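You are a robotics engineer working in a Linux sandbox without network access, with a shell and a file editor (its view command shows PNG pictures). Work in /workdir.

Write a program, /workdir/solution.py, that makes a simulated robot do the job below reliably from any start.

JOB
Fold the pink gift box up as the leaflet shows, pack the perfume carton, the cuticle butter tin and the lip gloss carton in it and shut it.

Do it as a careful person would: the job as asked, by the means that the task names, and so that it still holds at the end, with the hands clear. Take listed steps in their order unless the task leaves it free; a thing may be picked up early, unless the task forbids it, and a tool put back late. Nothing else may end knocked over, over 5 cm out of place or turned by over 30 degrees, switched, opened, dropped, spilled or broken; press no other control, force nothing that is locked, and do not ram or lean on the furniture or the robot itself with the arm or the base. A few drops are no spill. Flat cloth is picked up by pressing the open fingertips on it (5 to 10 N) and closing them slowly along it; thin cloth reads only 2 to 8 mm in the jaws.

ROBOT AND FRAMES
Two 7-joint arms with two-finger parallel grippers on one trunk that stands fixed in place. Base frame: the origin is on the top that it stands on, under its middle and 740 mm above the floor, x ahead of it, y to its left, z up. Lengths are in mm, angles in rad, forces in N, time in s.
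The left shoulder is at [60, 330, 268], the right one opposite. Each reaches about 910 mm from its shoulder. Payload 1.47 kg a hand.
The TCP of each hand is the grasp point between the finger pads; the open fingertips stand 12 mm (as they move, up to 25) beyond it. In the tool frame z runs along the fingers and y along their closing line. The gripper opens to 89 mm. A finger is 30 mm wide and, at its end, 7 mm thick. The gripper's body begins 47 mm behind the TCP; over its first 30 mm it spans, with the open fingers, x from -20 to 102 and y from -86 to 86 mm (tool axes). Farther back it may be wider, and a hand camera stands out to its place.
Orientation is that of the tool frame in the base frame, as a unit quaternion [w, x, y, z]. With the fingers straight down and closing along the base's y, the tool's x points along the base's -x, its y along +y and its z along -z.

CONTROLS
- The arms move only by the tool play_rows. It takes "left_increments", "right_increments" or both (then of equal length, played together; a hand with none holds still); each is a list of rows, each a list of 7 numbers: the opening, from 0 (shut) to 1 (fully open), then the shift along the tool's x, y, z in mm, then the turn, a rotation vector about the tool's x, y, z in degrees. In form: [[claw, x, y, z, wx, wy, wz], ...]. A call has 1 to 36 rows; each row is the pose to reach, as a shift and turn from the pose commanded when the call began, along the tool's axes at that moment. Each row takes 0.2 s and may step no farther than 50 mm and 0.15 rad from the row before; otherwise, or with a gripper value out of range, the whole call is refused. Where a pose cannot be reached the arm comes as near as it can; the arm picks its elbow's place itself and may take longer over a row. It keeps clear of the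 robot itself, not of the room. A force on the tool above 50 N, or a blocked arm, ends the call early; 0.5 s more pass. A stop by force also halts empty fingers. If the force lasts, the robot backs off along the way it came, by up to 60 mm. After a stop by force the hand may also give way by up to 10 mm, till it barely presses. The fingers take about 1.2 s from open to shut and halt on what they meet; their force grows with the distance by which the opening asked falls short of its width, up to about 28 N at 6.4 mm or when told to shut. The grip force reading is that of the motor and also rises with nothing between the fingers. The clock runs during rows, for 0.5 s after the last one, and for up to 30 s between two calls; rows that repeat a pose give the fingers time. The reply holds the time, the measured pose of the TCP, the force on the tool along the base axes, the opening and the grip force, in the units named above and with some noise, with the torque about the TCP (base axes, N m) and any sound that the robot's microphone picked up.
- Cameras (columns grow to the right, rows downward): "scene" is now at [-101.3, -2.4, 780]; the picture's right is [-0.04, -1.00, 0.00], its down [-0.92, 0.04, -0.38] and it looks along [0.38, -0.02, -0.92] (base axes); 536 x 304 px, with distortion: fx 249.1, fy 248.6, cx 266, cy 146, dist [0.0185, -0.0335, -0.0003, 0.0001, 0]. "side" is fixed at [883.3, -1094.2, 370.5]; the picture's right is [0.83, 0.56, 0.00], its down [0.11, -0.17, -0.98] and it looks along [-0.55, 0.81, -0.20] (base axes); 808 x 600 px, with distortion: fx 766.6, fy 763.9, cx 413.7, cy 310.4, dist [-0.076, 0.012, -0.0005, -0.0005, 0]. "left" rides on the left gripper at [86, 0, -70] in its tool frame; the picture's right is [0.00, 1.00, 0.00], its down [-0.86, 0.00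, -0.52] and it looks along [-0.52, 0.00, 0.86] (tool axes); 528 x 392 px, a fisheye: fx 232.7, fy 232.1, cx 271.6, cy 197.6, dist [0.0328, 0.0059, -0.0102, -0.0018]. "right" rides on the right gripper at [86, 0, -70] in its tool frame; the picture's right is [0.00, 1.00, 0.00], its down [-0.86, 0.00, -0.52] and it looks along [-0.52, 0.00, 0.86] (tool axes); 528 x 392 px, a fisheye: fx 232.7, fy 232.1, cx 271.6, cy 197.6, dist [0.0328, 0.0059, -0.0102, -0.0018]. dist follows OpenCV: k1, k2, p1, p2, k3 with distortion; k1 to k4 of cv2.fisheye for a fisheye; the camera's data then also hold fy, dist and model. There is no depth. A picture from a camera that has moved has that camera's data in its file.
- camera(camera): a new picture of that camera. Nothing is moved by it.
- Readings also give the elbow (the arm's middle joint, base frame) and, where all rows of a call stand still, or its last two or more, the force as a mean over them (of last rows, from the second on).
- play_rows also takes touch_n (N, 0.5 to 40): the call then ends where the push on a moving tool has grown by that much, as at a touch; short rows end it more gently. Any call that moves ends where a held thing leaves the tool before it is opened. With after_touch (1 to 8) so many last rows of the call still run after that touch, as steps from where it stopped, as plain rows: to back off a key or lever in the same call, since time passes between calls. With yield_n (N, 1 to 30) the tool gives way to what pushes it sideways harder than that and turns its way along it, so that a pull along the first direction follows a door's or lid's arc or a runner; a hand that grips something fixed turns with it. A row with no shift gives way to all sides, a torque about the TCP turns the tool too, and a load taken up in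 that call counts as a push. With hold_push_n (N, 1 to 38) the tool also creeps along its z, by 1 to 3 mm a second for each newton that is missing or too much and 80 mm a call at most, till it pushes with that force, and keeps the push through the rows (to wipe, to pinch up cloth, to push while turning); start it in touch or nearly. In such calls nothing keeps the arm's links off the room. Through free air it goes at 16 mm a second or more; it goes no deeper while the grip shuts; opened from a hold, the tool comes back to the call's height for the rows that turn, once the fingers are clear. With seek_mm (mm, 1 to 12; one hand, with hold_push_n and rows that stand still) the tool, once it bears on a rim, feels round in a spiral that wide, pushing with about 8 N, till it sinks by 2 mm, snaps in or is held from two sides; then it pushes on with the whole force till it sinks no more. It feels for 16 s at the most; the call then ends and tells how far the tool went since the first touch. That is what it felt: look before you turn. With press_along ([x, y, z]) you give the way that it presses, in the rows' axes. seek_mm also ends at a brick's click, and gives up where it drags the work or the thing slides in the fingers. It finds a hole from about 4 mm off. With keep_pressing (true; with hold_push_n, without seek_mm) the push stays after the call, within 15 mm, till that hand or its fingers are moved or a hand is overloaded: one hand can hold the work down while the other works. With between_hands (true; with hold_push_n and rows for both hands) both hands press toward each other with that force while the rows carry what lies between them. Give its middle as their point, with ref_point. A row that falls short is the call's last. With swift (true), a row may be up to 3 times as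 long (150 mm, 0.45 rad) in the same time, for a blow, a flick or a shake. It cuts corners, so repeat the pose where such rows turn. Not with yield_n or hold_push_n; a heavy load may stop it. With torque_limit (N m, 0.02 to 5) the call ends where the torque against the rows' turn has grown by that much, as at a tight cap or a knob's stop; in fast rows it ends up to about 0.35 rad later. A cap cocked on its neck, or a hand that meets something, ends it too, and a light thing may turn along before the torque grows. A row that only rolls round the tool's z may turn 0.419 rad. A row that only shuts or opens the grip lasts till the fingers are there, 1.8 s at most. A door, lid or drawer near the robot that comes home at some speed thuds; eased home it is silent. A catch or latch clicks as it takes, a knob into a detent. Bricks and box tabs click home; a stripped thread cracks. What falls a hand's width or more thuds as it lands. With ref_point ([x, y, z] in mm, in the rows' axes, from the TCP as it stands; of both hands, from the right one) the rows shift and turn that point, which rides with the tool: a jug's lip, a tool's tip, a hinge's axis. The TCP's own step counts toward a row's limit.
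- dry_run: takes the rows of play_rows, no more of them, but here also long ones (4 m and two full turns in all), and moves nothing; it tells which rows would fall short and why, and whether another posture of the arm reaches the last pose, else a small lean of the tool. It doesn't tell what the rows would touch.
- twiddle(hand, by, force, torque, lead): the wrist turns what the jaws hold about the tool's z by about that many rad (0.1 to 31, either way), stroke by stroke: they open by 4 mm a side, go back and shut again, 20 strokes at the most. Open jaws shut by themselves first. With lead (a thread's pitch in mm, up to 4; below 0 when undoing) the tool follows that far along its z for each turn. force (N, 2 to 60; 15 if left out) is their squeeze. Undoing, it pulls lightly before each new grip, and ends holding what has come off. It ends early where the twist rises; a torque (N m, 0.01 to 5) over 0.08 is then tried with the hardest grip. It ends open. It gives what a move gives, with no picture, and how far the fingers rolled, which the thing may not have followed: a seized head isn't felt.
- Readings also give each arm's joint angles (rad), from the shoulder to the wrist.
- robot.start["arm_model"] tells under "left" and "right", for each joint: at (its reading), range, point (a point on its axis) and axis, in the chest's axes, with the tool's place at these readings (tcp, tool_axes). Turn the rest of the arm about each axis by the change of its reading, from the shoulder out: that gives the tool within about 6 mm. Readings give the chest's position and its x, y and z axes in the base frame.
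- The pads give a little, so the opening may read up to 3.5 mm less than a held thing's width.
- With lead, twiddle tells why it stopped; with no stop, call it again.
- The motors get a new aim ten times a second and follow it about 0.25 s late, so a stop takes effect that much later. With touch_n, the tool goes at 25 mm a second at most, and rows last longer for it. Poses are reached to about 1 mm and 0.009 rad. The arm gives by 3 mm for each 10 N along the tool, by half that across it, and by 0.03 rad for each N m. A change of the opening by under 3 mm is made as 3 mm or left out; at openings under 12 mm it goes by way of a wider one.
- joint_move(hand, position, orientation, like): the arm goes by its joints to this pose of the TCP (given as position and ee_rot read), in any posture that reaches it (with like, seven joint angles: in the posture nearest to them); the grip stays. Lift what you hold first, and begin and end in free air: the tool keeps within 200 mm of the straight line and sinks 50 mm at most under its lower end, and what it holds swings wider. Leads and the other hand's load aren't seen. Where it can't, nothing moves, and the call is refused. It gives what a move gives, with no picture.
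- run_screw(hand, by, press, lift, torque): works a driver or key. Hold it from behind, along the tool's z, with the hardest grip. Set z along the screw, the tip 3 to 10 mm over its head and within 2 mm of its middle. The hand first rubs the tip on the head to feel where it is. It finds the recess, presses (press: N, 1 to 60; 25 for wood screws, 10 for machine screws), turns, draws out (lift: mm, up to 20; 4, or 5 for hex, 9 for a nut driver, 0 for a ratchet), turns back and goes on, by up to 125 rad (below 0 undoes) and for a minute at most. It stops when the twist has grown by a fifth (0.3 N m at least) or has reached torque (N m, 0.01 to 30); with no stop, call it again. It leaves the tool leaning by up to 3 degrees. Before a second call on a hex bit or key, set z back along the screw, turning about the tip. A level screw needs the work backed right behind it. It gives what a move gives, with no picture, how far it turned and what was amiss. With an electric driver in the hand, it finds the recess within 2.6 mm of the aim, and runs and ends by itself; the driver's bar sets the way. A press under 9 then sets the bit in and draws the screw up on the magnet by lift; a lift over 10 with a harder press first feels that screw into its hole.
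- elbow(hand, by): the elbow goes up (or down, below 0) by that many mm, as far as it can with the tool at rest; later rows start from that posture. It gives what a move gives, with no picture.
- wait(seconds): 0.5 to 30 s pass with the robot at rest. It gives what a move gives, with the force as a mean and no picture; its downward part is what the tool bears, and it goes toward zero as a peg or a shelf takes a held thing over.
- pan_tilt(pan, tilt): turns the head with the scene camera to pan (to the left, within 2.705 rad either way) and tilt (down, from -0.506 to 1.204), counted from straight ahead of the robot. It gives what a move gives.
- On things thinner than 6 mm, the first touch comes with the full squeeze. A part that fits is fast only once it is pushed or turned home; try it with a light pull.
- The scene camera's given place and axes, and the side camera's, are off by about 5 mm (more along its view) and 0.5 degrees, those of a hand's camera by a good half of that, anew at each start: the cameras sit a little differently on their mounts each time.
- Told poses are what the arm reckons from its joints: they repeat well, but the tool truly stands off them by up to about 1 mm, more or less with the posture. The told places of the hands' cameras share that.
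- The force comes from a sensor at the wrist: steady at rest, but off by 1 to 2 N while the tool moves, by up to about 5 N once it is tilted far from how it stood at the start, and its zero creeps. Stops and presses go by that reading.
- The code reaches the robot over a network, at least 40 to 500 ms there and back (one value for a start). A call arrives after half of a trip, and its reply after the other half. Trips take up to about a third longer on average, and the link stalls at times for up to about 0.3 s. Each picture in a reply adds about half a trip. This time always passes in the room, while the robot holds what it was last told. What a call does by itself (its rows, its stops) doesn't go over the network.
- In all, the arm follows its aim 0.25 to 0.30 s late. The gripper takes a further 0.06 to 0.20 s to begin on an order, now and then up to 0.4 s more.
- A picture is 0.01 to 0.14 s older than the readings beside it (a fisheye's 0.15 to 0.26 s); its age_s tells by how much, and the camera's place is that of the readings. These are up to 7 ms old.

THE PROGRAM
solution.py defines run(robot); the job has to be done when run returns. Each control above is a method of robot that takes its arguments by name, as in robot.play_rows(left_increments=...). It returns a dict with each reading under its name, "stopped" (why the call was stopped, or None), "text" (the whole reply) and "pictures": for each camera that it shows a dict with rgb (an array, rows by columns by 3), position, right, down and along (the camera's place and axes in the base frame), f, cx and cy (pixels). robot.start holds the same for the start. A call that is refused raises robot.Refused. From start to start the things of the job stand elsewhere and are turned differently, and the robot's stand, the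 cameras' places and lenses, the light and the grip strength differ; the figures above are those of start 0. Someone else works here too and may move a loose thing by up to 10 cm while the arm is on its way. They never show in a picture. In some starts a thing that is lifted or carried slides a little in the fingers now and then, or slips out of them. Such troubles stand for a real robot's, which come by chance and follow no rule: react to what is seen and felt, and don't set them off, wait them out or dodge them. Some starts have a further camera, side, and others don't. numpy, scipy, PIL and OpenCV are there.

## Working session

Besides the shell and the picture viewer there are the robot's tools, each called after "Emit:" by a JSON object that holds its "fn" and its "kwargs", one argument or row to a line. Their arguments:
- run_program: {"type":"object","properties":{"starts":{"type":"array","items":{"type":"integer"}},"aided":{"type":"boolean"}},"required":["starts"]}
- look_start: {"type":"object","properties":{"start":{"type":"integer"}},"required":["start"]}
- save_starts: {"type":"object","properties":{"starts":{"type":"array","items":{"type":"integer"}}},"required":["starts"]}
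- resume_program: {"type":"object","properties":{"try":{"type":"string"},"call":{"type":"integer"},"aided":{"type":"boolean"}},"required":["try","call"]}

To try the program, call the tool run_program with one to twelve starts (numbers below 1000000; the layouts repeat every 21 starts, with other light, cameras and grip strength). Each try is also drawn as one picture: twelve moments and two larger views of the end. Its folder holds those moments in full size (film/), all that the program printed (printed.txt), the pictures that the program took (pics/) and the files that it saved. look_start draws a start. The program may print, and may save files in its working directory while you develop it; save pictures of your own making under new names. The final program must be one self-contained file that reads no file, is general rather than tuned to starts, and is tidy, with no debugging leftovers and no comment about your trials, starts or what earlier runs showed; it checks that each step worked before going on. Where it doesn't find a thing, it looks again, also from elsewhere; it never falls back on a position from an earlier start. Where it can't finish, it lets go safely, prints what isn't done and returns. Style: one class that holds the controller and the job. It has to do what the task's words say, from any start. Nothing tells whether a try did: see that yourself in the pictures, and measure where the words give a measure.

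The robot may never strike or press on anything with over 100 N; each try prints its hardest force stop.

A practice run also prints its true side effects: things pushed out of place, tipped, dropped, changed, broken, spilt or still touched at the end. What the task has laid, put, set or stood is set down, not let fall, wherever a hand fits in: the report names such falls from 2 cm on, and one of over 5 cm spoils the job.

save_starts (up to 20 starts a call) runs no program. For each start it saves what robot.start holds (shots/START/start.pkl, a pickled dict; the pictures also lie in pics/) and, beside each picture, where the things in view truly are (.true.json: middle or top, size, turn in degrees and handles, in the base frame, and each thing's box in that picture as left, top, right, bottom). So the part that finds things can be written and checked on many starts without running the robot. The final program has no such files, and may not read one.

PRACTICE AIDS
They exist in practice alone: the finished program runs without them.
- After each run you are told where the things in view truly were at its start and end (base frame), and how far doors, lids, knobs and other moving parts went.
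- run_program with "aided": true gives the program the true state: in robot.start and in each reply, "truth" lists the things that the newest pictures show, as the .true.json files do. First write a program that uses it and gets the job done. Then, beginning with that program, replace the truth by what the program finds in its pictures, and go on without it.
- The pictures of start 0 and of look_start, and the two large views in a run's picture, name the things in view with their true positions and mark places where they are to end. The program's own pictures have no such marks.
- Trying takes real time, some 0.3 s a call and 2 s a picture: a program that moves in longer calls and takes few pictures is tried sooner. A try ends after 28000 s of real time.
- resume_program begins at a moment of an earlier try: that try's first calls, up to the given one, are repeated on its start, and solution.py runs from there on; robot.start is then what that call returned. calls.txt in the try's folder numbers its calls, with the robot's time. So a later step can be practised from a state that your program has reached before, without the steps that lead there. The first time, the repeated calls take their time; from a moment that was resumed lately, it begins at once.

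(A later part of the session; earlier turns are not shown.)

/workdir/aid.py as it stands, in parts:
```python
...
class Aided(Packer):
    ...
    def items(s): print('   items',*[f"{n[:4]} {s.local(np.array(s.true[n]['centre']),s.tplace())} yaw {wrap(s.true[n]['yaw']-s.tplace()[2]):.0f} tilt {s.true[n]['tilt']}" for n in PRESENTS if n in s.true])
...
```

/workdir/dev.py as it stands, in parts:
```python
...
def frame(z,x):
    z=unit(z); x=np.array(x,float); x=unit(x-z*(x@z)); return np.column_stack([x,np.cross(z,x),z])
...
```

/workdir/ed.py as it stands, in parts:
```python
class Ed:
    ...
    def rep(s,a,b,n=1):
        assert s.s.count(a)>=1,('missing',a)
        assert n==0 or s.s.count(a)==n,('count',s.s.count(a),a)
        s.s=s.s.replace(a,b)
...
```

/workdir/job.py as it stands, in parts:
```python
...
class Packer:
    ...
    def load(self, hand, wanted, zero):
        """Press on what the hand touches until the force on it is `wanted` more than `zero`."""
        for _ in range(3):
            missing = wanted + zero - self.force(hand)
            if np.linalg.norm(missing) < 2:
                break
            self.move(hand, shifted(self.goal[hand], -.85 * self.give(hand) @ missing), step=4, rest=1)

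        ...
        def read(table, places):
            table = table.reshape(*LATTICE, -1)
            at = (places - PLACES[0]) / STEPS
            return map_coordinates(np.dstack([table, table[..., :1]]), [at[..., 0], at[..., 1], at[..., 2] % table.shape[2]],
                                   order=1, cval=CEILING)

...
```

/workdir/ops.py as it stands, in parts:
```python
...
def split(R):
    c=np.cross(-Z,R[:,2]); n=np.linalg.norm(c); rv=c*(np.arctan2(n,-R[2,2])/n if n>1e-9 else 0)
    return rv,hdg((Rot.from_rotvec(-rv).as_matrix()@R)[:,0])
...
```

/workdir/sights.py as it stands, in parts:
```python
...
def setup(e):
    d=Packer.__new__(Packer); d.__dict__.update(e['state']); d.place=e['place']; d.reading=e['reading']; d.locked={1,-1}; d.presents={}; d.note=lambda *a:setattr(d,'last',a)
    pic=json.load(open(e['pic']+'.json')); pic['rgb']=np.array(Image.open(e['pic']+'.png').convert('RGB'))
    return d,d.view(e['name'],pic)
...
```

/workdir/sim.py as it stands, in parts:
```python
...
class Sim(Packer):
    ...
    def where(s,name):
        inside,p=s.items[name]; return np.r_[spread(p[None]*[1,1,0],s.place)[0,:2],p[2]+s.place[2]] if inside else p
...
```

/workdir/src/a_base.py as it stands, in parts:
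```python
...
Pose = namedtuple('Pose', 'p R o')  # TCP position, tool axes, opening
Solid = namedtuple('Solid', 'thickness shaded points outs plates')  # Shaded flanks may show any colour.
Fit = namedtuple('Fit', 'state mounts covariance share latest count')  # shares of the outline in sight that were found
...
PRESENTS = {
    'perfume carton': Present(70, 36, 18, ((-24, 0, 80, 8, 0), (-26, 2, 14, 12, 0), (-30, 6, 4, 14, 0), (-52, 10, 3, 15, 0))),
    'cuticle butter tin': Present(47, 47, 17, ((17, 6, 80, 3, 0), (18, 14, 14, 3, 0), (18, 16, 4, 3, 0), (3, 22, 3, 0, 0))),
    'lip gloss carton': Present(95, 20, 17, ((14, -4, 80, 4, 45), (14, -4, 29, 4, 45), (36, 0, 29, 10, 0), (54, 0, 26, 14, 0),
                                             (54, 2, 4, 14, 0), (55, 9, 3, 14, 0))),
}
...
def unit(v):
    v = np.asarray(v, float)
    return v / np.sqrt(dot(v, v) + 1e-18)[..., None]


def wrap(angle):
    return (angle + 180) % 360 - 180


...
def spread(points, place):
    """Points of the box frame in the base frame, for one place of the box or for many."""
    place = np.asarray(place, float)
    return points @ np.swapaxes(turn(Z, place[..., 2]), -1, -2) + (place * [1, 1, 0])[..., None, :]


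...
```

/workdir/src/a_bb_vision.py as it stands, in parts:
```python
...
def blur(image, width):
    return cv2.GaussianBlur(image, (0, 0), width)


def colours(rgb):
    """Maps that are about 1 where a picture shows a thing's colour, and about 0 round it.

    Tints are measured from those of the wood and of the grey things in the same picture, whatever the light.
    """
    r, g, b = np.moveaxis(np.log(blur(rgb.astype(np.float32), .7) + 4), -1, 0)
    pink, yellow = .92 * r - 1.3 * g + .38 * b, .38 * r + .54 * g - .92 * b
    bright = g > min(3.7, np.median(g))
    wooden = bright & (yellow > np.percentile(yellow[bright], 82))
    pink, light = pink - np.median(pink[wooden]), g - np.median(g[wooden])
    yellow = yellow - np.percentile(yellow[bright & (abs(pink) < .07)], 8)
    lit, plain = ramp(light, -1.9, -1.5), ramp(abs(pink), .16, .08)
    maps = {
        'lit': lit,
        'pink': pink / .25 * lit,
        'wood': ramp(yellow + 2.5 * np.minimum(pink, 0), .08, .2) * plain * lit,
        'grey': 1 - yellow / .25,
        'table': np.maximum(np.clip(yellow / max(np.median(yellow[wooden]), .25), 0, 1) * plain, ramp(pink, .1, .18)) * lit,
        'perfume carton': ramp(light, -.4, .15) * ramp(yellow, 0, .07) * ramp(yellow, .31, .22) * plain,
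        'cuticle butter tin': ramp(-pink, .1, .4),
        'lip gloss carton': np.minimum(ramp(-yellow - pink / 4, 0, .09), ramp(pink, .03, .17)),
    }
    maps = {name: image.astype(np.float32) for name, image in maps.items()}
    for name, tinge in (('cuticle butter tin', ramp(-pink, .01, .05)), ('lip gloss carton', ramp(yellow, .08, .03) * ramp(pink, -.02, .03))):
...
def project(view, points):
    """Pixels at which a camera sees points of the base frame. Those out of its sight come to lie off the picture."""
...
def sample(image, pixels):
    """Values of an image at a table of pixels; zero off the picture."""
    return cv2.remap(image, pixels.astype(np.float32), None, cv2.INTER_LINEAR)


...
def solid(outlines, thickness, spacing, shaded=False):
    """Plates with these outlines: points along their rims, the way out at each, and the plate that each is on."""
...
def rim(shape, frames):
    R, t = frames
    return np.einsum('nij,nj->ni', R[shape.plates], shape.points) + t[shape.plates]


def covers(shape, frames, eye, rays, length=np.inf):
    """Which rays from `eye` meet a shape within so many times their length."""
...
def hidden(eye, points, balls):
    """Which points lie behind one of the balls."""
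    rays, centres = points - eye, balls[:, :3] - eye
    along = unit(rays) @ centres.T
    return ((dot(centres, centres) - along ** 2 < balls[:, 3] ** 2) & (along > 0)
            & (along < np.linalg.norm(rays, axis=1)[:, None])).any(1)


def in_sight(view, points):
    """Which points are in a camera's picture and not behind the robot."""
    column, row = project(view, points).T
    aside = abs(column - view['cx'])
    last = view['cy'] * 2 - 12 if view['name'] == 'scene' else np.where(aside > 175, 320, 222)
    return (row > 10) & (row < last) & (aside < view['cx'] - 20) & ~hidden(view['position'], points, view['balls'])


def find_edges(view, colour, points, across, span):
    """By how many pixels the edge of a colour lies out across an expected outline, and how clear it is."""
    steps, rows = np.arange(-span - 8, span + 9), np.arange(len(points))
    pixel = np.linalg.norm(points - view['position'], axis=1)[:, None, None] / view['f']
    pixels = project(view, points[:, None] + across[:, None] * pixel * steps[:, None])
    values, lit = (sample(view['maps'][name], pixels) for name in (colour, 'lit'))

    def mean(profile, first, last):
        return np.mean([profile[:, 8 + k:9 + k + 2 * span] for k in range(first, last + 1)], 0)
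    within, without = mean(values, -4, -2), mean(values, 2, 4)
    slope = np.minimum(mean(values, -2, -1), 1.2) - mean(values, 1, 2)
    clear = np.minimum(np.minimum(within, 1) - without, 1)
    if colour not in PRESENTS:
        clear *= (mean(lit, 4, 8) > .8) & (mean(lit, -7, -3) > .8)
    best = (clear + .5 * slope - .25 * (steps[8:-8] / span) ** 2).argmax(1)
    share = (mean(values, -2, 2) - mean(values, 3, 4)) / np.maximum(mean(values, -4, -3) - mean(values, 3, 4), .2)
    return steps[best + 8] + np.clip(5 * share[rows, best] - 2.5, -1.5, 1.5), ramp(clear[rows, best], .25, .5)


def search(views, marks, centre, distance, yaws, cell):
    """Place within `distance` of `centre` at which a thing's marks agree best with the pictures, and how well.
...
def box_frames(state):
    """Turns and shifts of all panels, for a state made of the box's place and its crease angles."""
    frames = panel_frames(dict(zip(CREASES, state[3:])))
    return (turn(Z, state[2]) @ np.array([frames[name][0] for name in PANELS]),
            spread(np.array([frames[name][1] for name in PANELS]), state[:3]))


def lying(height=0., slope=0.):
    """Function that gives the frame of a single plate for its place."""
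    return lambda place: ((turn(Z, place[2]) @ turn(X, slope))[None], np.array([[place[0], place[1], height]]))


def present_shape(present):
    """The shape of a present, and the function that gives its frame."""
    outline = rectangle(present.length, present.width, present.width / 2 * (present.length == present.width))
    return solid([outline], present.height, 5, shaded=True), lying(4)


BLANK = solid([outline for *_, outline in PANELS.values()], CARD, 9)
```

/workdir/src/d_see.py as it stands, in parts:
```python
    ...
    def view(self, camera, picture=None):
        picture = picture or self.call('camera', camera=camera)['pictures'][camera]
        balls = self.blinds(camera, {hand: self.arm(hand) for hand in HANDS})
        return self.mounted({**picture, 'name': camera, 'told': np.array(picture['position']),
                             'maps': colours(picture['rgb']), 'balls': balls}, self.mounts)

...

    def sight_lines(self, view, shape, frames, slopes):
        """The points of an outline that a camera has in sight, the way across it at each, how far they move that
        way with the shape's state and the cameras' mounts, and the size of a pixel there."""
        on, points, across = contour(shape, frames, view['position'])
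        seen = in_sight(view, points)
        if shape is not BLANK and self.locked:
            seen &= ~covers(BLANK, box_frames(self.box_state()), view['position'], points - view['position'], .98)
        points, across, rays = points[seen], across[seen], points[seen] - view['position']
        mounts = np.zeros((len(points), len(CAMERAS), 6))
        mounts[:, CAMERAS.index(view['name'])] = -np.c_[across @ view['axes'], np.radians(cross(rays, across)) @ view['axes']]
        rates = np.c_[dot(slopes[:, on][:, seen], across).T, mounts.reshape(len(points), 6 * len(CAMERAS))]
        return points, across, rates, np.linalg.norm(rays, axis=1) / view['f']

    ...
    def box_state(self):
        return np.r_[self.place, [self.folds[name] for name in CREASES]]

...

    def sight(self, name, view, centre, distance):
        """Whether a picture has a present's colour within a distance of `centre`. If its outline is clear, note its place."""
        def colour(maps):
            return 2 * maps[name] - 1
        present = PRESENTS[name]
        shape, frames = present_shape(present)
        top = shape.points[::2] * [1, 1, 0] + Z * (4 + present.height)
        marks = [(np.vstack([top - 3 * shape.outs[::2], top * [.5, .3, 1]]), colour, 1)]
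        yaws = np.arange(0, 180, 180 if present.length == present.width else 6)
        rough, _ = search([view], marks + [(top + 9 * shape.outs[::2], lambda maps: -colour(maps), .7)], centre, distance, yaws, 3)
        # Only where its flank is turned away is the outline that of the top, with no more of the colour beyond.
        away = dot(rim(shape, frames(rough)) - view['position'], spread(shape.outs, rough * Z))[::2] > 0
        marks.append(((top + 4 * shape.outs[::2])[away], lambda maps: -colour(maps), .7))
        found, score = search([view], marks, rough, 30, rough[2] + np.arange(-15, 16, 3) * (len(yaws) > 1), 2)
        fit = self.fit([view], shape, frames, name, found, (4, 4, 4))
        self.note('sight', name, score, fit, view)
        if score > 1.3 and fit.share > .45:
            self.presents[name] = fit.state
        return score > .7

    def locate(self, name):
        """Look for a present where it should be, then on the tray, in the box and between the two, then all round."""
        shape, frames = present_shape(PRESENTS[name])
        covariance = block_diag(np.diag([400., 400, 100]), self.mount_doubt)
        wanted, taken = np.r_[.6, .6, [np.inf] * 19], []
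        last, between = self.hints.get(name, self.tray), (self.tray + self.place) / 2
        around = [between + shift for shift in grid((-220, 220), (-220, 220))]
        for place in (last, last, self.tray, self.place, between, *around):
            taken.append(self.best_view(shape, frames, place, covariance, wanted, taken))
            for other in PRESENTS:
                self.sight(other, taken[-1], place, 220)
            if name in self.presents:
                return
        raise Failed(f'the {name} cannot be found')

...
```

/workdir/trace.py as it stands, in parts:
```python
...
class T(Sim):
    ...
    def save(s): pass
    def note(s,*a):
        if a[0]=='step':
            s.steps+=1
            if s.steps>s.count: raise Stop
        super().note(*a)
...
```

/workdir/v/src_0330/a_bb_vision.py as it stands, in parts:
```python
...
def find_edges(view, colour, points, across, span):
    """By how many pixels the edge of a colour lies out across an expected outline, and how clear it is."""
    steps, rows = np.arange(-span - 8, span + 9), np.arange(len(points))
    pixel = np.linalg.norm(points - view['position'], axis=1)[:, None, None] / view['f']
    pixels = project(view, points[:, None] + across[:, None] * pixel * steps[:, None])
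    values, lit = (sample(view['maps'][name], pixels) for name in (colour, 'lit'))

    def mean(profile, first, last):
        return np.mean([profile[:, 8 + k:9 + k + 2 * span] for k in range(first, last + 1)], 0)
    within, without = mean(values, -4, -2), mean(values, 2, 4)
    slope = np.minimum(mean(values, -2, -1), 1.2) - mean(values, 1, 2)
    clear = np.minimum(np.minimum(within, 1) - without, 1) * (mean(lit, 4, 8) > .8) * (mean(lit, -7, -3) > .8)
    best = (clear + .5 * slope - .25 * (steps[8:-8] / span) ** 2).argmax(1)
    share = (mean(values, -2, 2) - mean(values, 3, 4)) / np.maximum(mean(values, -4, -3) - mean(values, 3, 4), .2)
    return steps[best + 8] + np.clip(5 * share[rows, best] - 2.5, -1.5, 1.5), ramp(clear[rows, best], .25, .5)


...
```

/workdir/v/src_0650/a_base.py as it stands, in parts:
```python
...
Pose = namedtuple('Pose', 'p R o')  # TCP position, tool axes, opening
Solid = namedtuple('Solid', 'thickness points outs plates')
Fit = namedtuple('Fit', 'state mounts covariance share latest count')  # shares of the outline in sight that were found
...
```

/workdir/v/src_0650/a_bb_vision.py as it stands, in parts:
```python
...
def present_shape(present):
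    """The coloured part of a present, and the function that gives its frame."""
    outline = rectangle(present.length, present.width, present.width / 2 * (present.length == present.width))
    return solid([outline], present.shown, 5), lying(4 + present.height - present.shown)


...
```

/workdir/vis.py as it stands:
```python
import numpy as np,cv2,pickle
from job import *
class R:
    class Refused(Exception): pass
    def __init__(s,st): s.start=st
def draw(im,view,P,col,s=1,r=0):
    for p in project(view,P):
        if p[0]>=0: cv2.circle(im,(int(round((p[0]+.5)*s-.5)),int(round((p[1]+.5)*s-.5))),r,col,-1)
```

View /workdir/v/t.png

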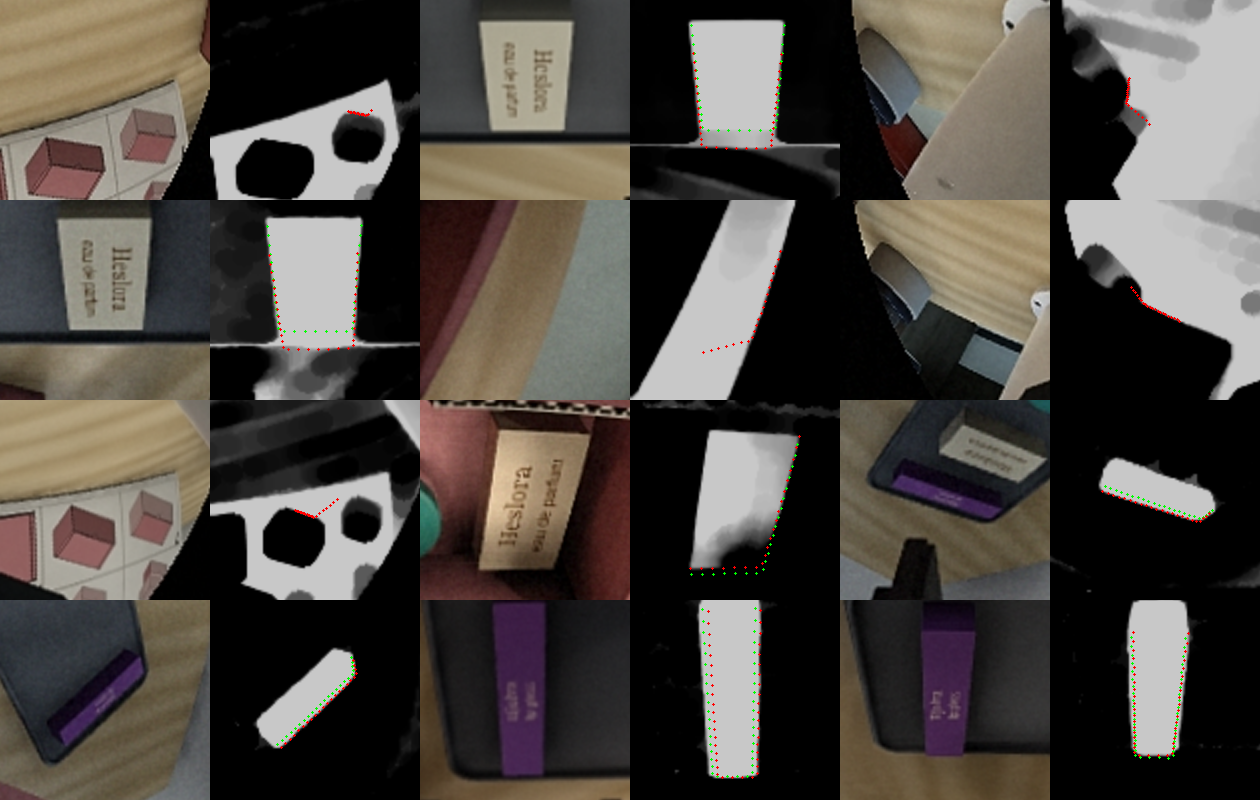

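```bash
cd /workdir; export OMP_NUM_THREADS=1; cp v/src_0650/a_bb_vision.py src/a_bb_vision.py; python - <<'EOF'
from ed import Ed
import re
with Ed('src/a_bb_vision.py') as rep:
    rep('''    r, g, b = np.moveaxis(np.log(blur(rgb.astype(np.float32), .7) + 4), -1, 0)
''','''    r, g, b = channels = np.moveaxis(np.log(blur(rgb.astype(np.float32), .7) + 4), -1, 0)
    contrast = np.sqrt(np.square(np.gradient(channels, axis=(1, 2))).sum((0, 1)))
''')
    rep('''        'lit': lit,
''','''        'lit': lit,
        'edge': contrast / (contrast + .1),
''')
    rep('''    clear = np.minimum(np.minimum(within, 1) - without, 1)
    if colour not in PRESENTS:
        clear *= (mean(lit, 4, 8) > .8) & (mean(lit, -7, -3) > .8)
''','''    clear = np.minimum(np.minimum(within, 1) - without, 1) * (mean(lit, 4, 8) > .8) * (mean(lit, -7, -3) > .8)
''')
    rep('''    """The coloured part of a present, and the function that gives its frame."""''','''    """The top of a present, and the function that gives its frame."""''')
    rep('''    return solid([outline], present.shown, 5), lying(4 + present.height - present.shown)''','''    return solid([outline], 0, 4), lying(4 + present.height)''')
with Ed('src/a_base.py') as rep:
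    rep("Solid = namedtuple('Solid', 'thickness shaded points outs plates')  # Shaded flanks may show any colour.","Solid = namedtuple('Solid', 'thickness points outs plates')")
s=open('src/d_see.py').read()
a,b=s.index('    def sight(self'),s.index('    def locate(self')
s=s[:a]+'''    def sight(self, name, view, centre, distance):
        """Look within a distance of `centre` for a present's colour, framed by the edges of its top. Note its place if it is there."""
        present = PRESENTS[name]
        shape, frames = present_shape(present)
        top, oblong = rim(shape, frames(np.zeros(3))), present.length > present.width
        face = np.vstack([top - 4 * shape.outs, top * [.5, .3, 1]])[::2]
        marks = [(face, lambda maps: 2 * maps[name] - 1, 1), ((top + 9 * shape.outs)[::2], lambda maps: 1 - 2 * maps[name], .7)]
        place, score = search([view], marks, centre, distance, np.arange(0, 180, 6 if oblong else 180), 3)
        marks = [(face, lambda maps: maps[name], .25), (top, lambda maps: maps['edge'], 1)]
        place, _ = search([view], marks, place, 30, place[2] + np.arange(-15, 16, 1.5) * oblong, 1)

        def values(points, kind):
            points = spread(points, place)
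            return sample(view['maps'][kind], project(view, points[None]))[0][self.unhidden(view, points)]
        edges, tints = values(top, 'edge'), values(face, name)
        self.note('sight', name, place, score, edges, tints, values(top + 9 * shape.outs, name), view)
        there = len(edges) > .5 * len(top) and np.mean(edges > .4) > .7 and tints.sum() > .2 * len(tints)
        if there:
            self.presents[name] = place
        return there

'''+s[b:]
s=s.replace('''        seen = in_sight(view, points)
        if shape is not BLANK and self.locked:
            seen &= ~covers(BLANK, box_frames(self.box_state()), view['position'], points - view['position'], .98)
''','''        seen = self.unhidden(view, points) if shape is not BLANK and self.locked else in_sight(view, points)
''').replace('''    def sight_lines(self''','''    def unhidden(self, view, points):
        """Which points a camera has in sight, and not behind a part of the box."""
        return in_sight(view, points) & ~covers(BLANK, box_frames(self.box_state()), view['position'], points - view['position'], .98)

    def sight_lines(self''')
open('src/d_see.py','w').write(s)
EOF
python build.py; cat > t2.py <<'EOF'
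from sights import *
import warnings; warnings.simplefilter('ignore')
np.set_printoptions(precision=1,suppress=True)
E=pickle.load(open('v/sights.pkl','rb')); R=[]
for e in E:
    d,v=setup(e)
    for name,t in e['true'].items():
        ok=d.sight(name,v,e['centre'][name],15 if len(e['true'])==1 else 220); _,_,p,sc,ed,ti,ri,_=d.last; top=rim(present_shape(PRESENTS[name])[0],present_shape(PRESENTS[name])[1](t[:3]))
        err=np.r_[p[:2]-t[:2],wrap(2*(p[2]-t[2]))/2*(name[0]!='c')]
        R.append(dict(k=name[0],ok=ok,sc=sc,ed=ed.mean(),sh=np.mean(ed>.4),n=len(ed)/len(top),ti=ti.mean(),ri=ri.mean(),e=np.hypot(*err[:2]),y=err[2],id=f"{e['run'][-2:]}:{e['n']}",vis=d.unhidden(v,top).mean(),single=len(e['true'])==1))
pickle.dump(R,open('v/R.pkl','wb'))
f=lambda x:'[%s sc%.2f ed%.2f sh%.2f n%.2f t%.2f r%.2f e%.0f]'%tuple(x[k] for k in 'id sc ed sh n ti ri e'.split())
for k in 'pcl':
    r=[x for x in R if x['k']==k]; acc=[x for x in r if x['ok']]; print(k,len(r),'visible',sum(x['vis']>.6 for x in r),'accepted',len(acc),'err pct',np.percentile([x['e'] for x in acc],(50,90,100)),'yaw',np.percentile([abs(x['y']) for x in acc],(50,90,100)),'single',np.array([x['e'] for x in r if x['single']]))
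    print(' missed:',*[f(x) for x in r if x['vis']>.6 and not x['ok']])
    print(' wrong:',*[f(x) for x in acc if x['e']>4])
    print(' weakest:',*[f(x) for x in sorted(acc,key=lambda x:x['ed']) if x['e']<=4][:4])
    print(' near false:',*[f(x) for x in sorted(r,key=lambda x:-x['ed']) if x['e']>30 and x['n']>.5 and not x['ok']][:3])
EOF
python t2.py
```

```text
p 106 visible 74 accepted 67 err pct [  1.8  17.1 374.6] yaw [ 0.5  1.5 77.5] single [1.4 6.3 1.2 0.6 2.2 0.7 1.3 1.3 2.4]
 missed: [44:689 sc1.10 ednan shnan n0.00 tnan rnan e294] [45:726 sc0.93 ednan shnan n0.00 tnan rnan e210] [51:547 sc0.97 ed0.41 sh0.67 n0.89 t0.81 r0.35 e225] [51:597 sc1.08 ednan shnan n0.00 tnan rnan e192] [51:623 sc0.92 ednan shnan n0.00 tnan rnan e118] [51:633 sc0.76 ednan shnan n0.00 tnan rnan e340] [52:699 sc0.94 ed0.55 sh0.63 n1.00 t0.75 r0.72 e223] [52:703 sc1.31 ednan shnan n0.00 tnan rnan e220] [54:654 sc0.88 ed0.49 sh0.51 n0.83 t0.55 r0.47 e223] [58:706 sc1.08 ednan shnan n0.00 tnan rnan e217] [21:623 sc1.04 ed0.44 sh0.50 n0.85 t0.80 r0.35 e179] [21:624 sc1.01 ed0.31 sh0.21 n0.52 t0.81 r0.50 e244]
 wrong: [44:629 sc1.60 ed0.85 sh1.00 n1.00 t0.93 r0.01 e6] [44:699 sc1.15 ed0.56 sh0.72 n1.00 t0.79 r0.21 e195] [45:723 sc1.23 ed0.83 sh1.00 n1.00 t0.70 r0.03 e8] [51:629 sc1.09 ed0.63 sh0.80 n1.00 t0.77 r0.21 e257] [51:636 sc1.23 ed0.61 sh0.71 n0.91 t0.95 r0.46 e375] [52:674 sc1.23 ed0.78 sh0.98 n1.00 t0.74 r0.01 e9] [52:706 sc0.92 ed0.75 sh0.88 n0.91 t0.54 r0.02 e30] [54:667 sc1.14 ed0.62 sh0.76 n1.00 t0.94 r0.36 e248] [58:713 sc1.03 ed0.59 sh0.81 n1.00 t0.90 r0.42 e190] [58:722 sc0.97 ed0.66 sh0.93 n1.00 t0.84 r0.41 e218]
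 weakest: [44:647 sc1.34 ed0.75 sh1.00 n1.00 t0.81 r0.00 e2] [42:627 sc1.41 ed0.78 sh0.98 n1.00 t0.85 r0.00 e3] [52:709 sc1.09 ed0.79 sh1.00 n0.96 t0.69 r0.00 e2] [42:629 sc1.33 ed0.79 sh1.00 n1.00 t0.79 r0.00 e3]
 near false: [47:642 sc1.12 ed0.47 sh0.39 n1.00 t0.92 r0.34 e128] [47:636 sc0.83 ed0.44 sh0.41 n1.00 t0.80 r0.70 e120] [45:740 sc1.13 ed0.30 sh0.13 n0.57 t0.92 r0.51 e260]
c 105 visible 69 accepted 65 err pct [1.5 2.4 4.4] yaw [0. 0. 0.] single [1.4 0.9 1.2 1.  2.1 1.3 0.8 2.4]
 missed: [52:695 sc0.22 ed0.47 sh0.57 n0.44 t0.00 r0.00 e115] [52:696 sc0.22 ed0.45 sh0.47 n0.47 t0.00 r0.00 e115] [52:697 sc0.22 ed0.44 sh0.71 n0.44 t0.00 r0.00 e122] [21:626 sc0.12 ed0.87 sh1.00 n1.00 t0.18 r0.00 e1]
 wrong: [51:543 sc1.50 ed0.75 sh1.00 n0.81 t1.00 r0.00 e4]
 weakest: [42:592 sc1.70 ed0.72 sh1.00 n1.00 t1.00 r0.00 e1] [42:570 sc1.43 ed0.74 sh1.00 n1.00 t0.82 r0.00 e2] [47:574 sc1.70 ed0.74 sh1.00 n1.00 t1.00 r0.00 e1] [51:583 sc1.70 ed0.74 sh1.00 n1.00 t1.00 r0.00 e1]
 near false: [44:647 sc0.22 ed0.45 sh0.69 n0.91 t0.00 r0.00 e199] [47:617 sc0.12 ed0.08 sh0.00 n1.00 t0.00 r0.00 e277] [51:639 sc0.27 ed0.64 sh0.84 n0.59 t0.06 r0.15 e31]
l 103 visible 63 accepted 66 err pct [ 1.8 21.4 51.2] yaw [ 0.5  1.  68. ] single [1.7 0.6 1.2 0.9 0.8 1.9]
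 missed:
 wrong: [42:570 sc1.38 ed0.81 sh1.00 n0.78 t0.75 r0.00 e9] [42:606 sc0.96 ed0.71 sh1.00 n1.00 t0.90 r0.55 e39] [44:647 sc1.60 ed0.74 sh0.95 n1.00 t1.00 r0.06 e21] [44:704 sc1.59 ed0.74 sh1.00 n1.00 t0.92 r0.00 e5] [45:716 sc1.13 ed0.76 sh1.00 n0.81 t1.00 r0.81 e20] [45:736 sc1.22 ed0.70 sh0.98 n0.98 t0.85 r0.30 e13] [47:588 sc1.16 ed0.78 sh1.00 n1.00 t0.99 r0.40 e39] [47:609 sc1.21 ed0.74 sh1.00 n0.88 t0.72 r0.00 e12] [47:611 sc0.51 ed0.82 sh1.00 n1.00 t0.34 r0.00 e5] [51:547 sc0.82 ed0.56 sh0.76 n1.00 t0.53 r0.10 e44] [51:636 sc1.16 ed0.79 sh1.00 n0.66 t0.78 r0.00 e22] [54:647 sc1.12 ed0.87 sh1.00 n0.84 t1.00 r0.50 e32] [58:695 sc0.91 ed0.63 sh0.84 n1.00 t0.58 r0.00 e48] [58:698 sc1.12 ed0.79 sh1.00 n1.00 t0.99 r0.41 e20] [58:717 sc1.33 ed0.79 sh1.00 n0.88 t0.74 r0.43 e4] [21:560 sc1.47 ed0.82 sh1.00 n0.79 t0.85 r0.02 e9] [21:581 sc1.49 ed0.81 sh1.00 n0.79 t0.85 r0.01 e9] [21:602 sc0.97 ed0.71 sh1.00 n1.00 t0.87 r0.42 e51]
 weakest: [51:623 sc0.99 ed0.67 sh1.00 n1.00 t0.60 r0.00 e2] [44:688 sc1.70 ed0.72 sh1.00 n1.00 t1.00 r0.00 e1] [51:644 sc1.60 ed0.73 sh1.00 n1.00 t0.92 r0.00 e1] [44:695 sc1.67 ed0.73 sh1.00 n1.00 t0.99 r0.00 e1]
 near false: [45:700 sc0.32 ed0.68 sh1.00 n0.60 tnan r0.00 e182] [45:732 sc0.31 ed0.41 sh0.45 n0.69 t0.00 r0.00 e231] [47:645 sc0.30 ed0.48 sh0.53 n1.00 t0.00 r0.00 e397]
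```

```bash
cd /workdir; export OMP_NUM_THREADS=1; python - <<'EOF'
s=open('src/d_see.py').read()
a,b=s.index('    def sight(self'),s.index('    def locate(self')
s=s[:a]+'''    def sight(self, name, view, centre, distance):
        """Look within a distance of `centre` for a present's colour, framed by the edges of its top. Note its place if it is there."""
        present = PRESENTS[name]
        shape, frames = present_shape(present)
        top, oblong = rim(shape, frames(np.zeros(3))), present.length > present.width
        face, ring = np.vstack([top - 4 * shape.outs, top * [.5, .3, 1]]), top + 7 * shape.outs
        rows, columns = np.indices(view['rgb'].shape[:2])
        tint = view['maps'][name] * framed(view, columns, rows)
        marks = [(face[::2], lambda maps: tint, 1), (ring[::2], lambda maps: -tint, .8),
                 (top[::2], lambda maps: cv2.dilate(maps['edge'], np.ones((5, 5))), 1)]
        place, _ = search([view], marks, centre, distance, np.arange(0, 180, 6 if oblong else 180), 3)
        for _ in range(2):
            # Beside the top, the present's own flanks may show its colour too.
            rays = spread(ring, place) - view['position']
            beside = ~np.any([covers(shape, lying(z)(place), view['position'], rays) for z in range(1, 18, 4)], 0)
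            marks = [(face[::2], lambda maps: tint, .5), (ring[beside], lambda maps: -tint, .7), (top, lambda maps: maps['edge'], 1)]
            place, score = search([view], marks, place, 30, place[2] + np.arange(-12, 13, 1.5) * oblong, 1)

        def values(points, image):
            points = spread(points, place)
            return sample(image, project(view, points[None]))[0][self.unhidden(view, points)]
        edges, within, without = values(top, view['maps']['edge']), values(face, tint), values(ring[beside], tint)
        self.note('sight', name, place, score, edges, within, without, view)
        there = (min(len(edges) / len(top), len(without) / beside.sum()) > .6 and np.mean(edges > .5) > .85
                 and within.mean() > .12 + 3 * without.mean())
        if there:
            self.presents[name] = place
        return there

'''+s[b:]
open('src/d_see.py','w').write(s)
from ed import Ed
with Ed('src/a_bb_vision.py') as rep:
    rep('''def in_sight(view, points):
    """Which points are in a camera's picture and not behind the robot."""
    column, row = project(view, points).T
    aside = abs(column - view['cx'])
    last = view['cy'] * 2 - 12 if view['name'] == 'scene' else np.where(aside > 175, 320, 222)
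    return (row > 10) & (row < last) & (aside < view['cx'] - 20) & ~hidden(view['position'], points, view['balls'])
''','''def framed(view, column, row):
    """Which pixels lie well within a camera's picture, and not where its own gripper may show."""
    aside = abs(column - view['cx'])
    last = view['cy'] * 2 - 12 if view['name'] == 'scene' else np.where(aside > 175, 320, 222)
    return (row > 10) & (row < last) & (aside < view['cx'] - 20)


def in_sight(view, points):
    """Which points are in a camera's picture and not behind the robot."""
    return framed(view, *project(view, points).T) & ~hidden(view['position'], points, view['balls'])
''')
EOF
python build.py; sed -i 's/ed>.4/ed>.5/' t2.py; time python t2.py
```

```text
p 106 visible 74 accepted 69 err pct [ 1.6  2.9 10.9] yaw [0.5 1.  2. ] single [1.4 7.7 1.2 0.9 2.2 0.7 1.3 1.3 2.4]
 missed: [44:704 sc1.31 ed0.89 sh1.00 n0.78 t0.93 r0.00 e1] [51:623 sc1.05 ed0.87 sh1.00 n0.87 t0.36 r0.00 e1] [51:636 sc0.91 ed0.58 sh0.63 n0.65 t0.94 r0.22 e415] [54:654 sc0.53 ed0.39 sh0.34 n0.81 t0.84 r0.61 e111] [21:581 sc1.18 ed0.91 sh1.00 n0.63 t0.87 r0.00 e3]
 wrong: [44:629 sc1.33 ed0.85 sh1.00 n1.00 t0.95 r0.00 e8] [45:723 sc1.19 ed0.83 sh1.00 n0.98 t0.70 r0.01 e9] [52:674 sc1.17 ed0.77 sh0.89 n1.00 t0.78 r0.00 e11]
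 weakest: [44:647 sc1.16 ed0.75 sh0.94 n1.00 t0.81 r0.00 e2] [42:627 sc1.20 ed0.78 sh0.87 n1.00 t0.85 r0.00 e3] [42:629 sc1.19 ed0.79 sh0.96 n1.00 t0.80 r0.00 e3] [52:709 sc1.12 ed0.79 sh0.88 n0.96 t0.69 r0.00 e2]
 near false: [51:568 sc0.88 ed0.69 sh0.75 n0.52 t0.64 r0.00 e284] [51:618 sc0.71 ed0.67 sh0.85 n1.00 t0.10 r0.02 e122] [44:695 sc0.66 ed0.66 sh0.89 n1.00 t0.00 r0.00 e88]
c 105 visible 69 accepted 67 err pct [1.3 2.2 3.5] yaw [0. 0. 0.] single [1.4 0.9 1.2 1.  2.1 1.3 0.8 2.4]
 missed: [51:543 sc1.09 ed0.75 sh1.00 n0.81 t1.00 r0.00 e4] [21:584 sc1.23 ed0.80 sh1.00 n0.75 t0.99 r0.00 e2]
 wrong:
 weakest: [42:592 sc1.22 ed0.72 sh1.00 n1.00 t0.99 r0.00 e1] [42:570 sc1.14 ed0.74 sh1.00 n1.00 t0.81 r0.00 e2] [21:581 sc1.03 ed0.74 sh1.00 n1.00 t0.58 r0.00 e3] [47:574 sc1.23 ed0.74 sh1.00 n1.00 t1.00 r0.00 e1]
 near false: [45:746 sc0.79 ed0.76 sh0.88 n1.00 t0.07 r0.02 e291] [44:647 sc0.64 ed0.61 sh0.70 n0.84 t0.00 r0.00 e42] [45:700 sc0.58 ed0.56 sh0.66 n0.91 t0.00 r0.00 e165]
l 103 visible 63 accepted 60 err pct [ 1.8  4.8 21.3] yaw [0.5 1.  9. ] single [2.5 0.6 1.2 1.1 0.8 1.9]
 missed: [42:606 sc0.93 ed0.68 sh1.00 n1.00 t0.82 r0.52 e29] [45:736 sc0.89 ed0.70 sh0.93 n0.98 t0.84 r0.39 e13] [21:602 sc0.92 ed0.65 sh0.93 n1.00 t0.86 r0.57 e31]
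 wrong: [42:570 sc1.03 ed0.81 sh1.00 n0.78 t0.73 r0.00 e9] [44:647 sc1.19 ed0.74 sh0.93 n1.00 t1.00 r0.08 e19] [44:704 sc1.19 ed0.74 sh1.00 n0.91 t0.92 r0.00 e4] [47:609 sc1.07 ed0.74 sh1.00 n0.88 t0.70 r0.00 e12] [51:636 sc1.05 ed0.73 sh0.95 n0.69 t0.79 r0.00 e21] [58:717 sc1.17 ed0.79 sh1.00 n0.88 t0.73 r0.00 e4] [21:560 sc1.09 ed0.82 sh1.00 n0.79 t0.85 r0.00 e9] [21:581 sc1.09 ed0.81 sh1.00 n0.79 t0.84 r0.00 e9]
 weakest: [51:623 sc0.96 ed0.67 sh1.00 n1.00 t0.60 r0.00 e2] [44:688 sc1.22 ed0.72 sh1.00 n1.00 t1.00 r0.00 e1] [51:644 sc1.19 ed0.73 sh1.00 n1.00 t0.92 r0.00 e1] [44:695 sc1.22 ed0.73 sh1.00 n1.00 t0.98 r0.00 e1]
 near false: [47:568 sc0.74 ed0.74 sh0.81 n1.00 t0.00 r0.00 e267] [45:737 sc0.72 ed0.73 sh0.91 n0.78 t0.00 r0.00 e259] [45:732 sc0.64 ed0.65 sh0.67 n1.00 t0.00 r0.00 e375]
real	0m21.731s
user	0m21.056s
sys	0m0.638s
```

```bash
cd /workdir; export OMP_NUM_THREADS=1; cat > t.py <<'EOF'
from sights import *
from vis import draw
E=pickle.load(open('v/sights.pkl','rb'))
ims=[]
for a in sys.argv[1:]:
    nm,s,n=a.split(':'); n=int(n)
    e=[e for e in E if e['run'].endswith(str(s)) and e['n']==n][0]; d,v=setup(e); name=[k for k in PRESENTS if k[0]==nm][0]
    t=e["true"][name]; d.sight(name,v,e["centre"][name],220 if len(e["true"])>1 else 15); p=d.last[2]; shape,frames=present_shape(PRESENTS[name])
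    a=cv2.resize(v['rgb'],None,fx=2,fy=2,interpolation=cv2.INTER_CUBIC); b=cv2.resize((np.dstack([v['maps']['edge']*200]*2+[v['maps'][name]*200])).astype(np.uint8),None,fx=2,fy=2)
    draw(a,v,rim(shape,frames(t[:3])),(0,255,0),2,1); draw(a,v,rim(shape,frames(p)),(255,0,0),2,1)
    c=project(v,np.r_[p[:2],20][None])[0].astype(int)*2; x,y=np.clip(c[0]-105,0,1056-210),np.clip(c[1]-100,0,784-200)
    ims.append(np.hstack([a[y:y+200,x:x+210],b[y:y+200,x:x+210]]))
ims+=[0*ims[0]]*(-len(ims)%3)
Image.fromarray(np.vstack([np.hstack(ims[k:k+3]) for k in range(0,len(ims),3)])).save('v/t.png')
EOF
python t.py p:44:629 p:45:723 p:52:674 l:42:570 l:47:609 l:51:636
```

```text
(no output)
```

View /workdir/v/t.png

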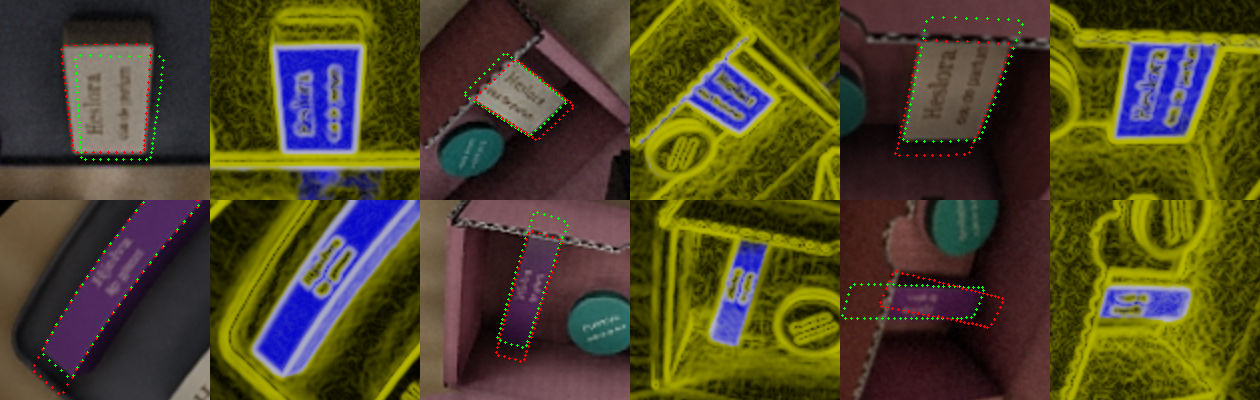

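```bash
cd /workdir; export OMP_NUM_THREADS=1; python - <<'EOF'
s=open('src/d_see.py').read()
a,b=s.index('        for _ in range(2):\n            # Beside'),s.index('    def locate(self')
s=s[:a]+'''
        def shown(points):
            """Those of the present's points that are in sight, and not just past the edge of something in front of them."""
            world = spread(points, place)
            return points[self.unhidden(view, world) & self.unhidden(view, world + 12 * unit((view['position'] - world) * [1, 1, 0]))]
        for _ in range(3):
            rays = spread(ring, place) - view['position']  # The present's own flanks may show its colour too.
            beside = ring[~np.any([covers(shape, lying(z)(place), view['position'], rays) for z in range(1, 18, 4)], 0)]
            marks = [(shown(top), lambda maps: maps['edge'], 1), (shown(face), lambda maps: tint, .5),
                     (beside[in_sight(view, spread(beside, place))], lambda maps: -tint, .7)]
            if len(marks[0][0]) < .5 * len(top) or not all(len(points) for points, *_ in marks):
                self.note('sight', name, place, 0, *np.zeros((3, 1)), view)
                return False
            place, score = search([view], marks, place, 20, place[2] + np.arange(-9, 10, 1.5) * oblong, 1)
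        edges, within, without = (sample(score(view['maps']), project(view, spread(points, place)[None])) for points, score, _ in marks)
        self.note('sight', name, place, score, edges[0], within[0], -without[0], view)
        there = np.mean(edges > .5) > .85 and within.mean() > .12 - 3 * without.mean()
        if there:
            self.presents[name] = place
        return there

'''+s[b:]
open('src/d_see.py','w').write(s)
EOF
python build.py;  time python t2.py
```

```text
p 106 visible 74 accepted 72 err pct [1.6 2.9 7.7] yaw [0.5 1.  2. ] single [1.4 7.7 1.2 0.9 2.2 0.7 1.3 1.3 2.4]
 missed: [51:636 sc0.93 ed0.62 sh0.62 n0.59 t0.98 r0.25 e396] [54:654 sc0.46 ed0.37 sh0.25 n0.59 t0.61 r0.33 e131]
 wrong: [44:629 sc1.32 ed0.85 sh1.00 n1.00 t0.95 r0.00 e8]
 weakest: [42:627 sc1.20 ed0.78 sh0.87 n1.00 t0.85 r0.00 e3] [42:629 sc1.19 ed0.79 sh0.96 n1.00 t0.79 r0.00 e3] [42:630 sc1.19 ed0.80 sh0.96 n1.00 t0.79 r0.00 e2] [42:606 sc1.15 ed0.81 sh1.00 n1.00 t0.67 r0.00 e3]
 near false: [51:618 sc0.71 ed0.66 sh0.84 n0.94 t0.10 r0.02 e122] [58:722 sc1.01 ed0.66 sh0.65 n1.00 t0.79 r0.06 e219] [44:695 sc0.66 ed0.66 sh0.89 n1.00 t0.00 r0.00 e88]
c 105 visible 69 accepted 69 err pct [1.4 2.3 5.1] yaw [0. 0. 0.] single [1.4 0.9 1.2 1.  2.1 1.3 0.8 2.4]
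 missed:
 wrong: [51:543 sc1.23 ed0.73 sh1.00 n0.81 t1.00 r0.00 e5]
 weakest: [42:592 sc1.22 ed0.72 sh1.00 n1.00 t0.99 r0.00 e1] [42:570 sc1.14 ed0.74 sh1.00 n1.00 t0.81 r0.00 e2] [21:581 sc1.03 ed0.74 sh1.00 n1.00 t0.58 r0.00 e3] [47:574 sc1.23 ed0.74 sh1.00 n1.00 t1.00 r0.00 e1]
 near false: [45:746 sc0.79 ed0.76 sh0.88 n1.00 t0.07 r0.01 e291] [58:717 sc0.74 ed0.74 sh0.89 n0.56 t0.00 r0.00 e194] [58:695 sc0.73 ed0.73 sh0.88 n1.00 t0.00 r0.00 e208]
l 103 visible 63 accepted 62 err pct [ 1.4  4.8 22.5] yaw [ 0.5  1.  15. ] single [1.7 0.6 1.2 1.1 0.8 1.9]
 missed: [42:606 sc0.91 ed0.71 sh1.00 n1.00 t0.89 r0.35 e31] [45:736 sc1.04 ed0.64 sh0.71 n0.90 t0.85 r0.04 e22] [21:602 sc0.93 ed0.68 sh0.91 n1.00 t0.95 r0.32 e27]
 wrong: [44:647 sc1.19 ed0.75 sh0.94 n0.88 t1.00 r0.08 e17] [45:743 sc1.21 ed0.74 sh1.00 n0.66 t0.93 r0.01 e10] [51:618 sc0.96 ed0.75 sh0.91 n0.78 t0.44 r0.01 e21] [52:692 sc1.07 ed0.78 sh0.95 n0.74 t0.57 r0.00 e22] [52:709 sc1.07 ed0.72 sh0.85 n0.71 t0.71 r0.00 e13] [54:647 sc1.22 ed0.75 sh0.96 n0.93 t0.98 r0.03 e5] [54:667 sc1.22 ed0.77 sh1.00 n0.78 t0.90 r0.00 e7] [58:717 sc1.15 ed0.79 sh1.00 n0.86 t0.72 r0.00 e4]
 weakest: [51:644 sc1.12 ed0.66 sh1.00 n0.57 t0.92 r0.00 e1] [51:623 sc0.95 ed0.67 sh1.00 n1.00 t0.60 r0.00 e2] [42:630 sc1.19 ed0.71 sh1.00 n0.86 t0.95 r0.00 e2] [44:688 sc1.21 ed0.72 sh1.00 n0.97 t1.00 r0.00 e1]
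 near false: [47:568 sc0.74 ed0.74 sh0.81 n1.00 t0.00 r0.00 e267] [42:606 sc0.91 ed0.71 sh1.00 n1.00 t0.89 r0.35 e31] [45:737 sc0.71 ed0.71 sh0.83 n0.81 t0.00 r0.00 e219]
real	0m27.381s
user	0m26.707s
sys	0m0.611s
```

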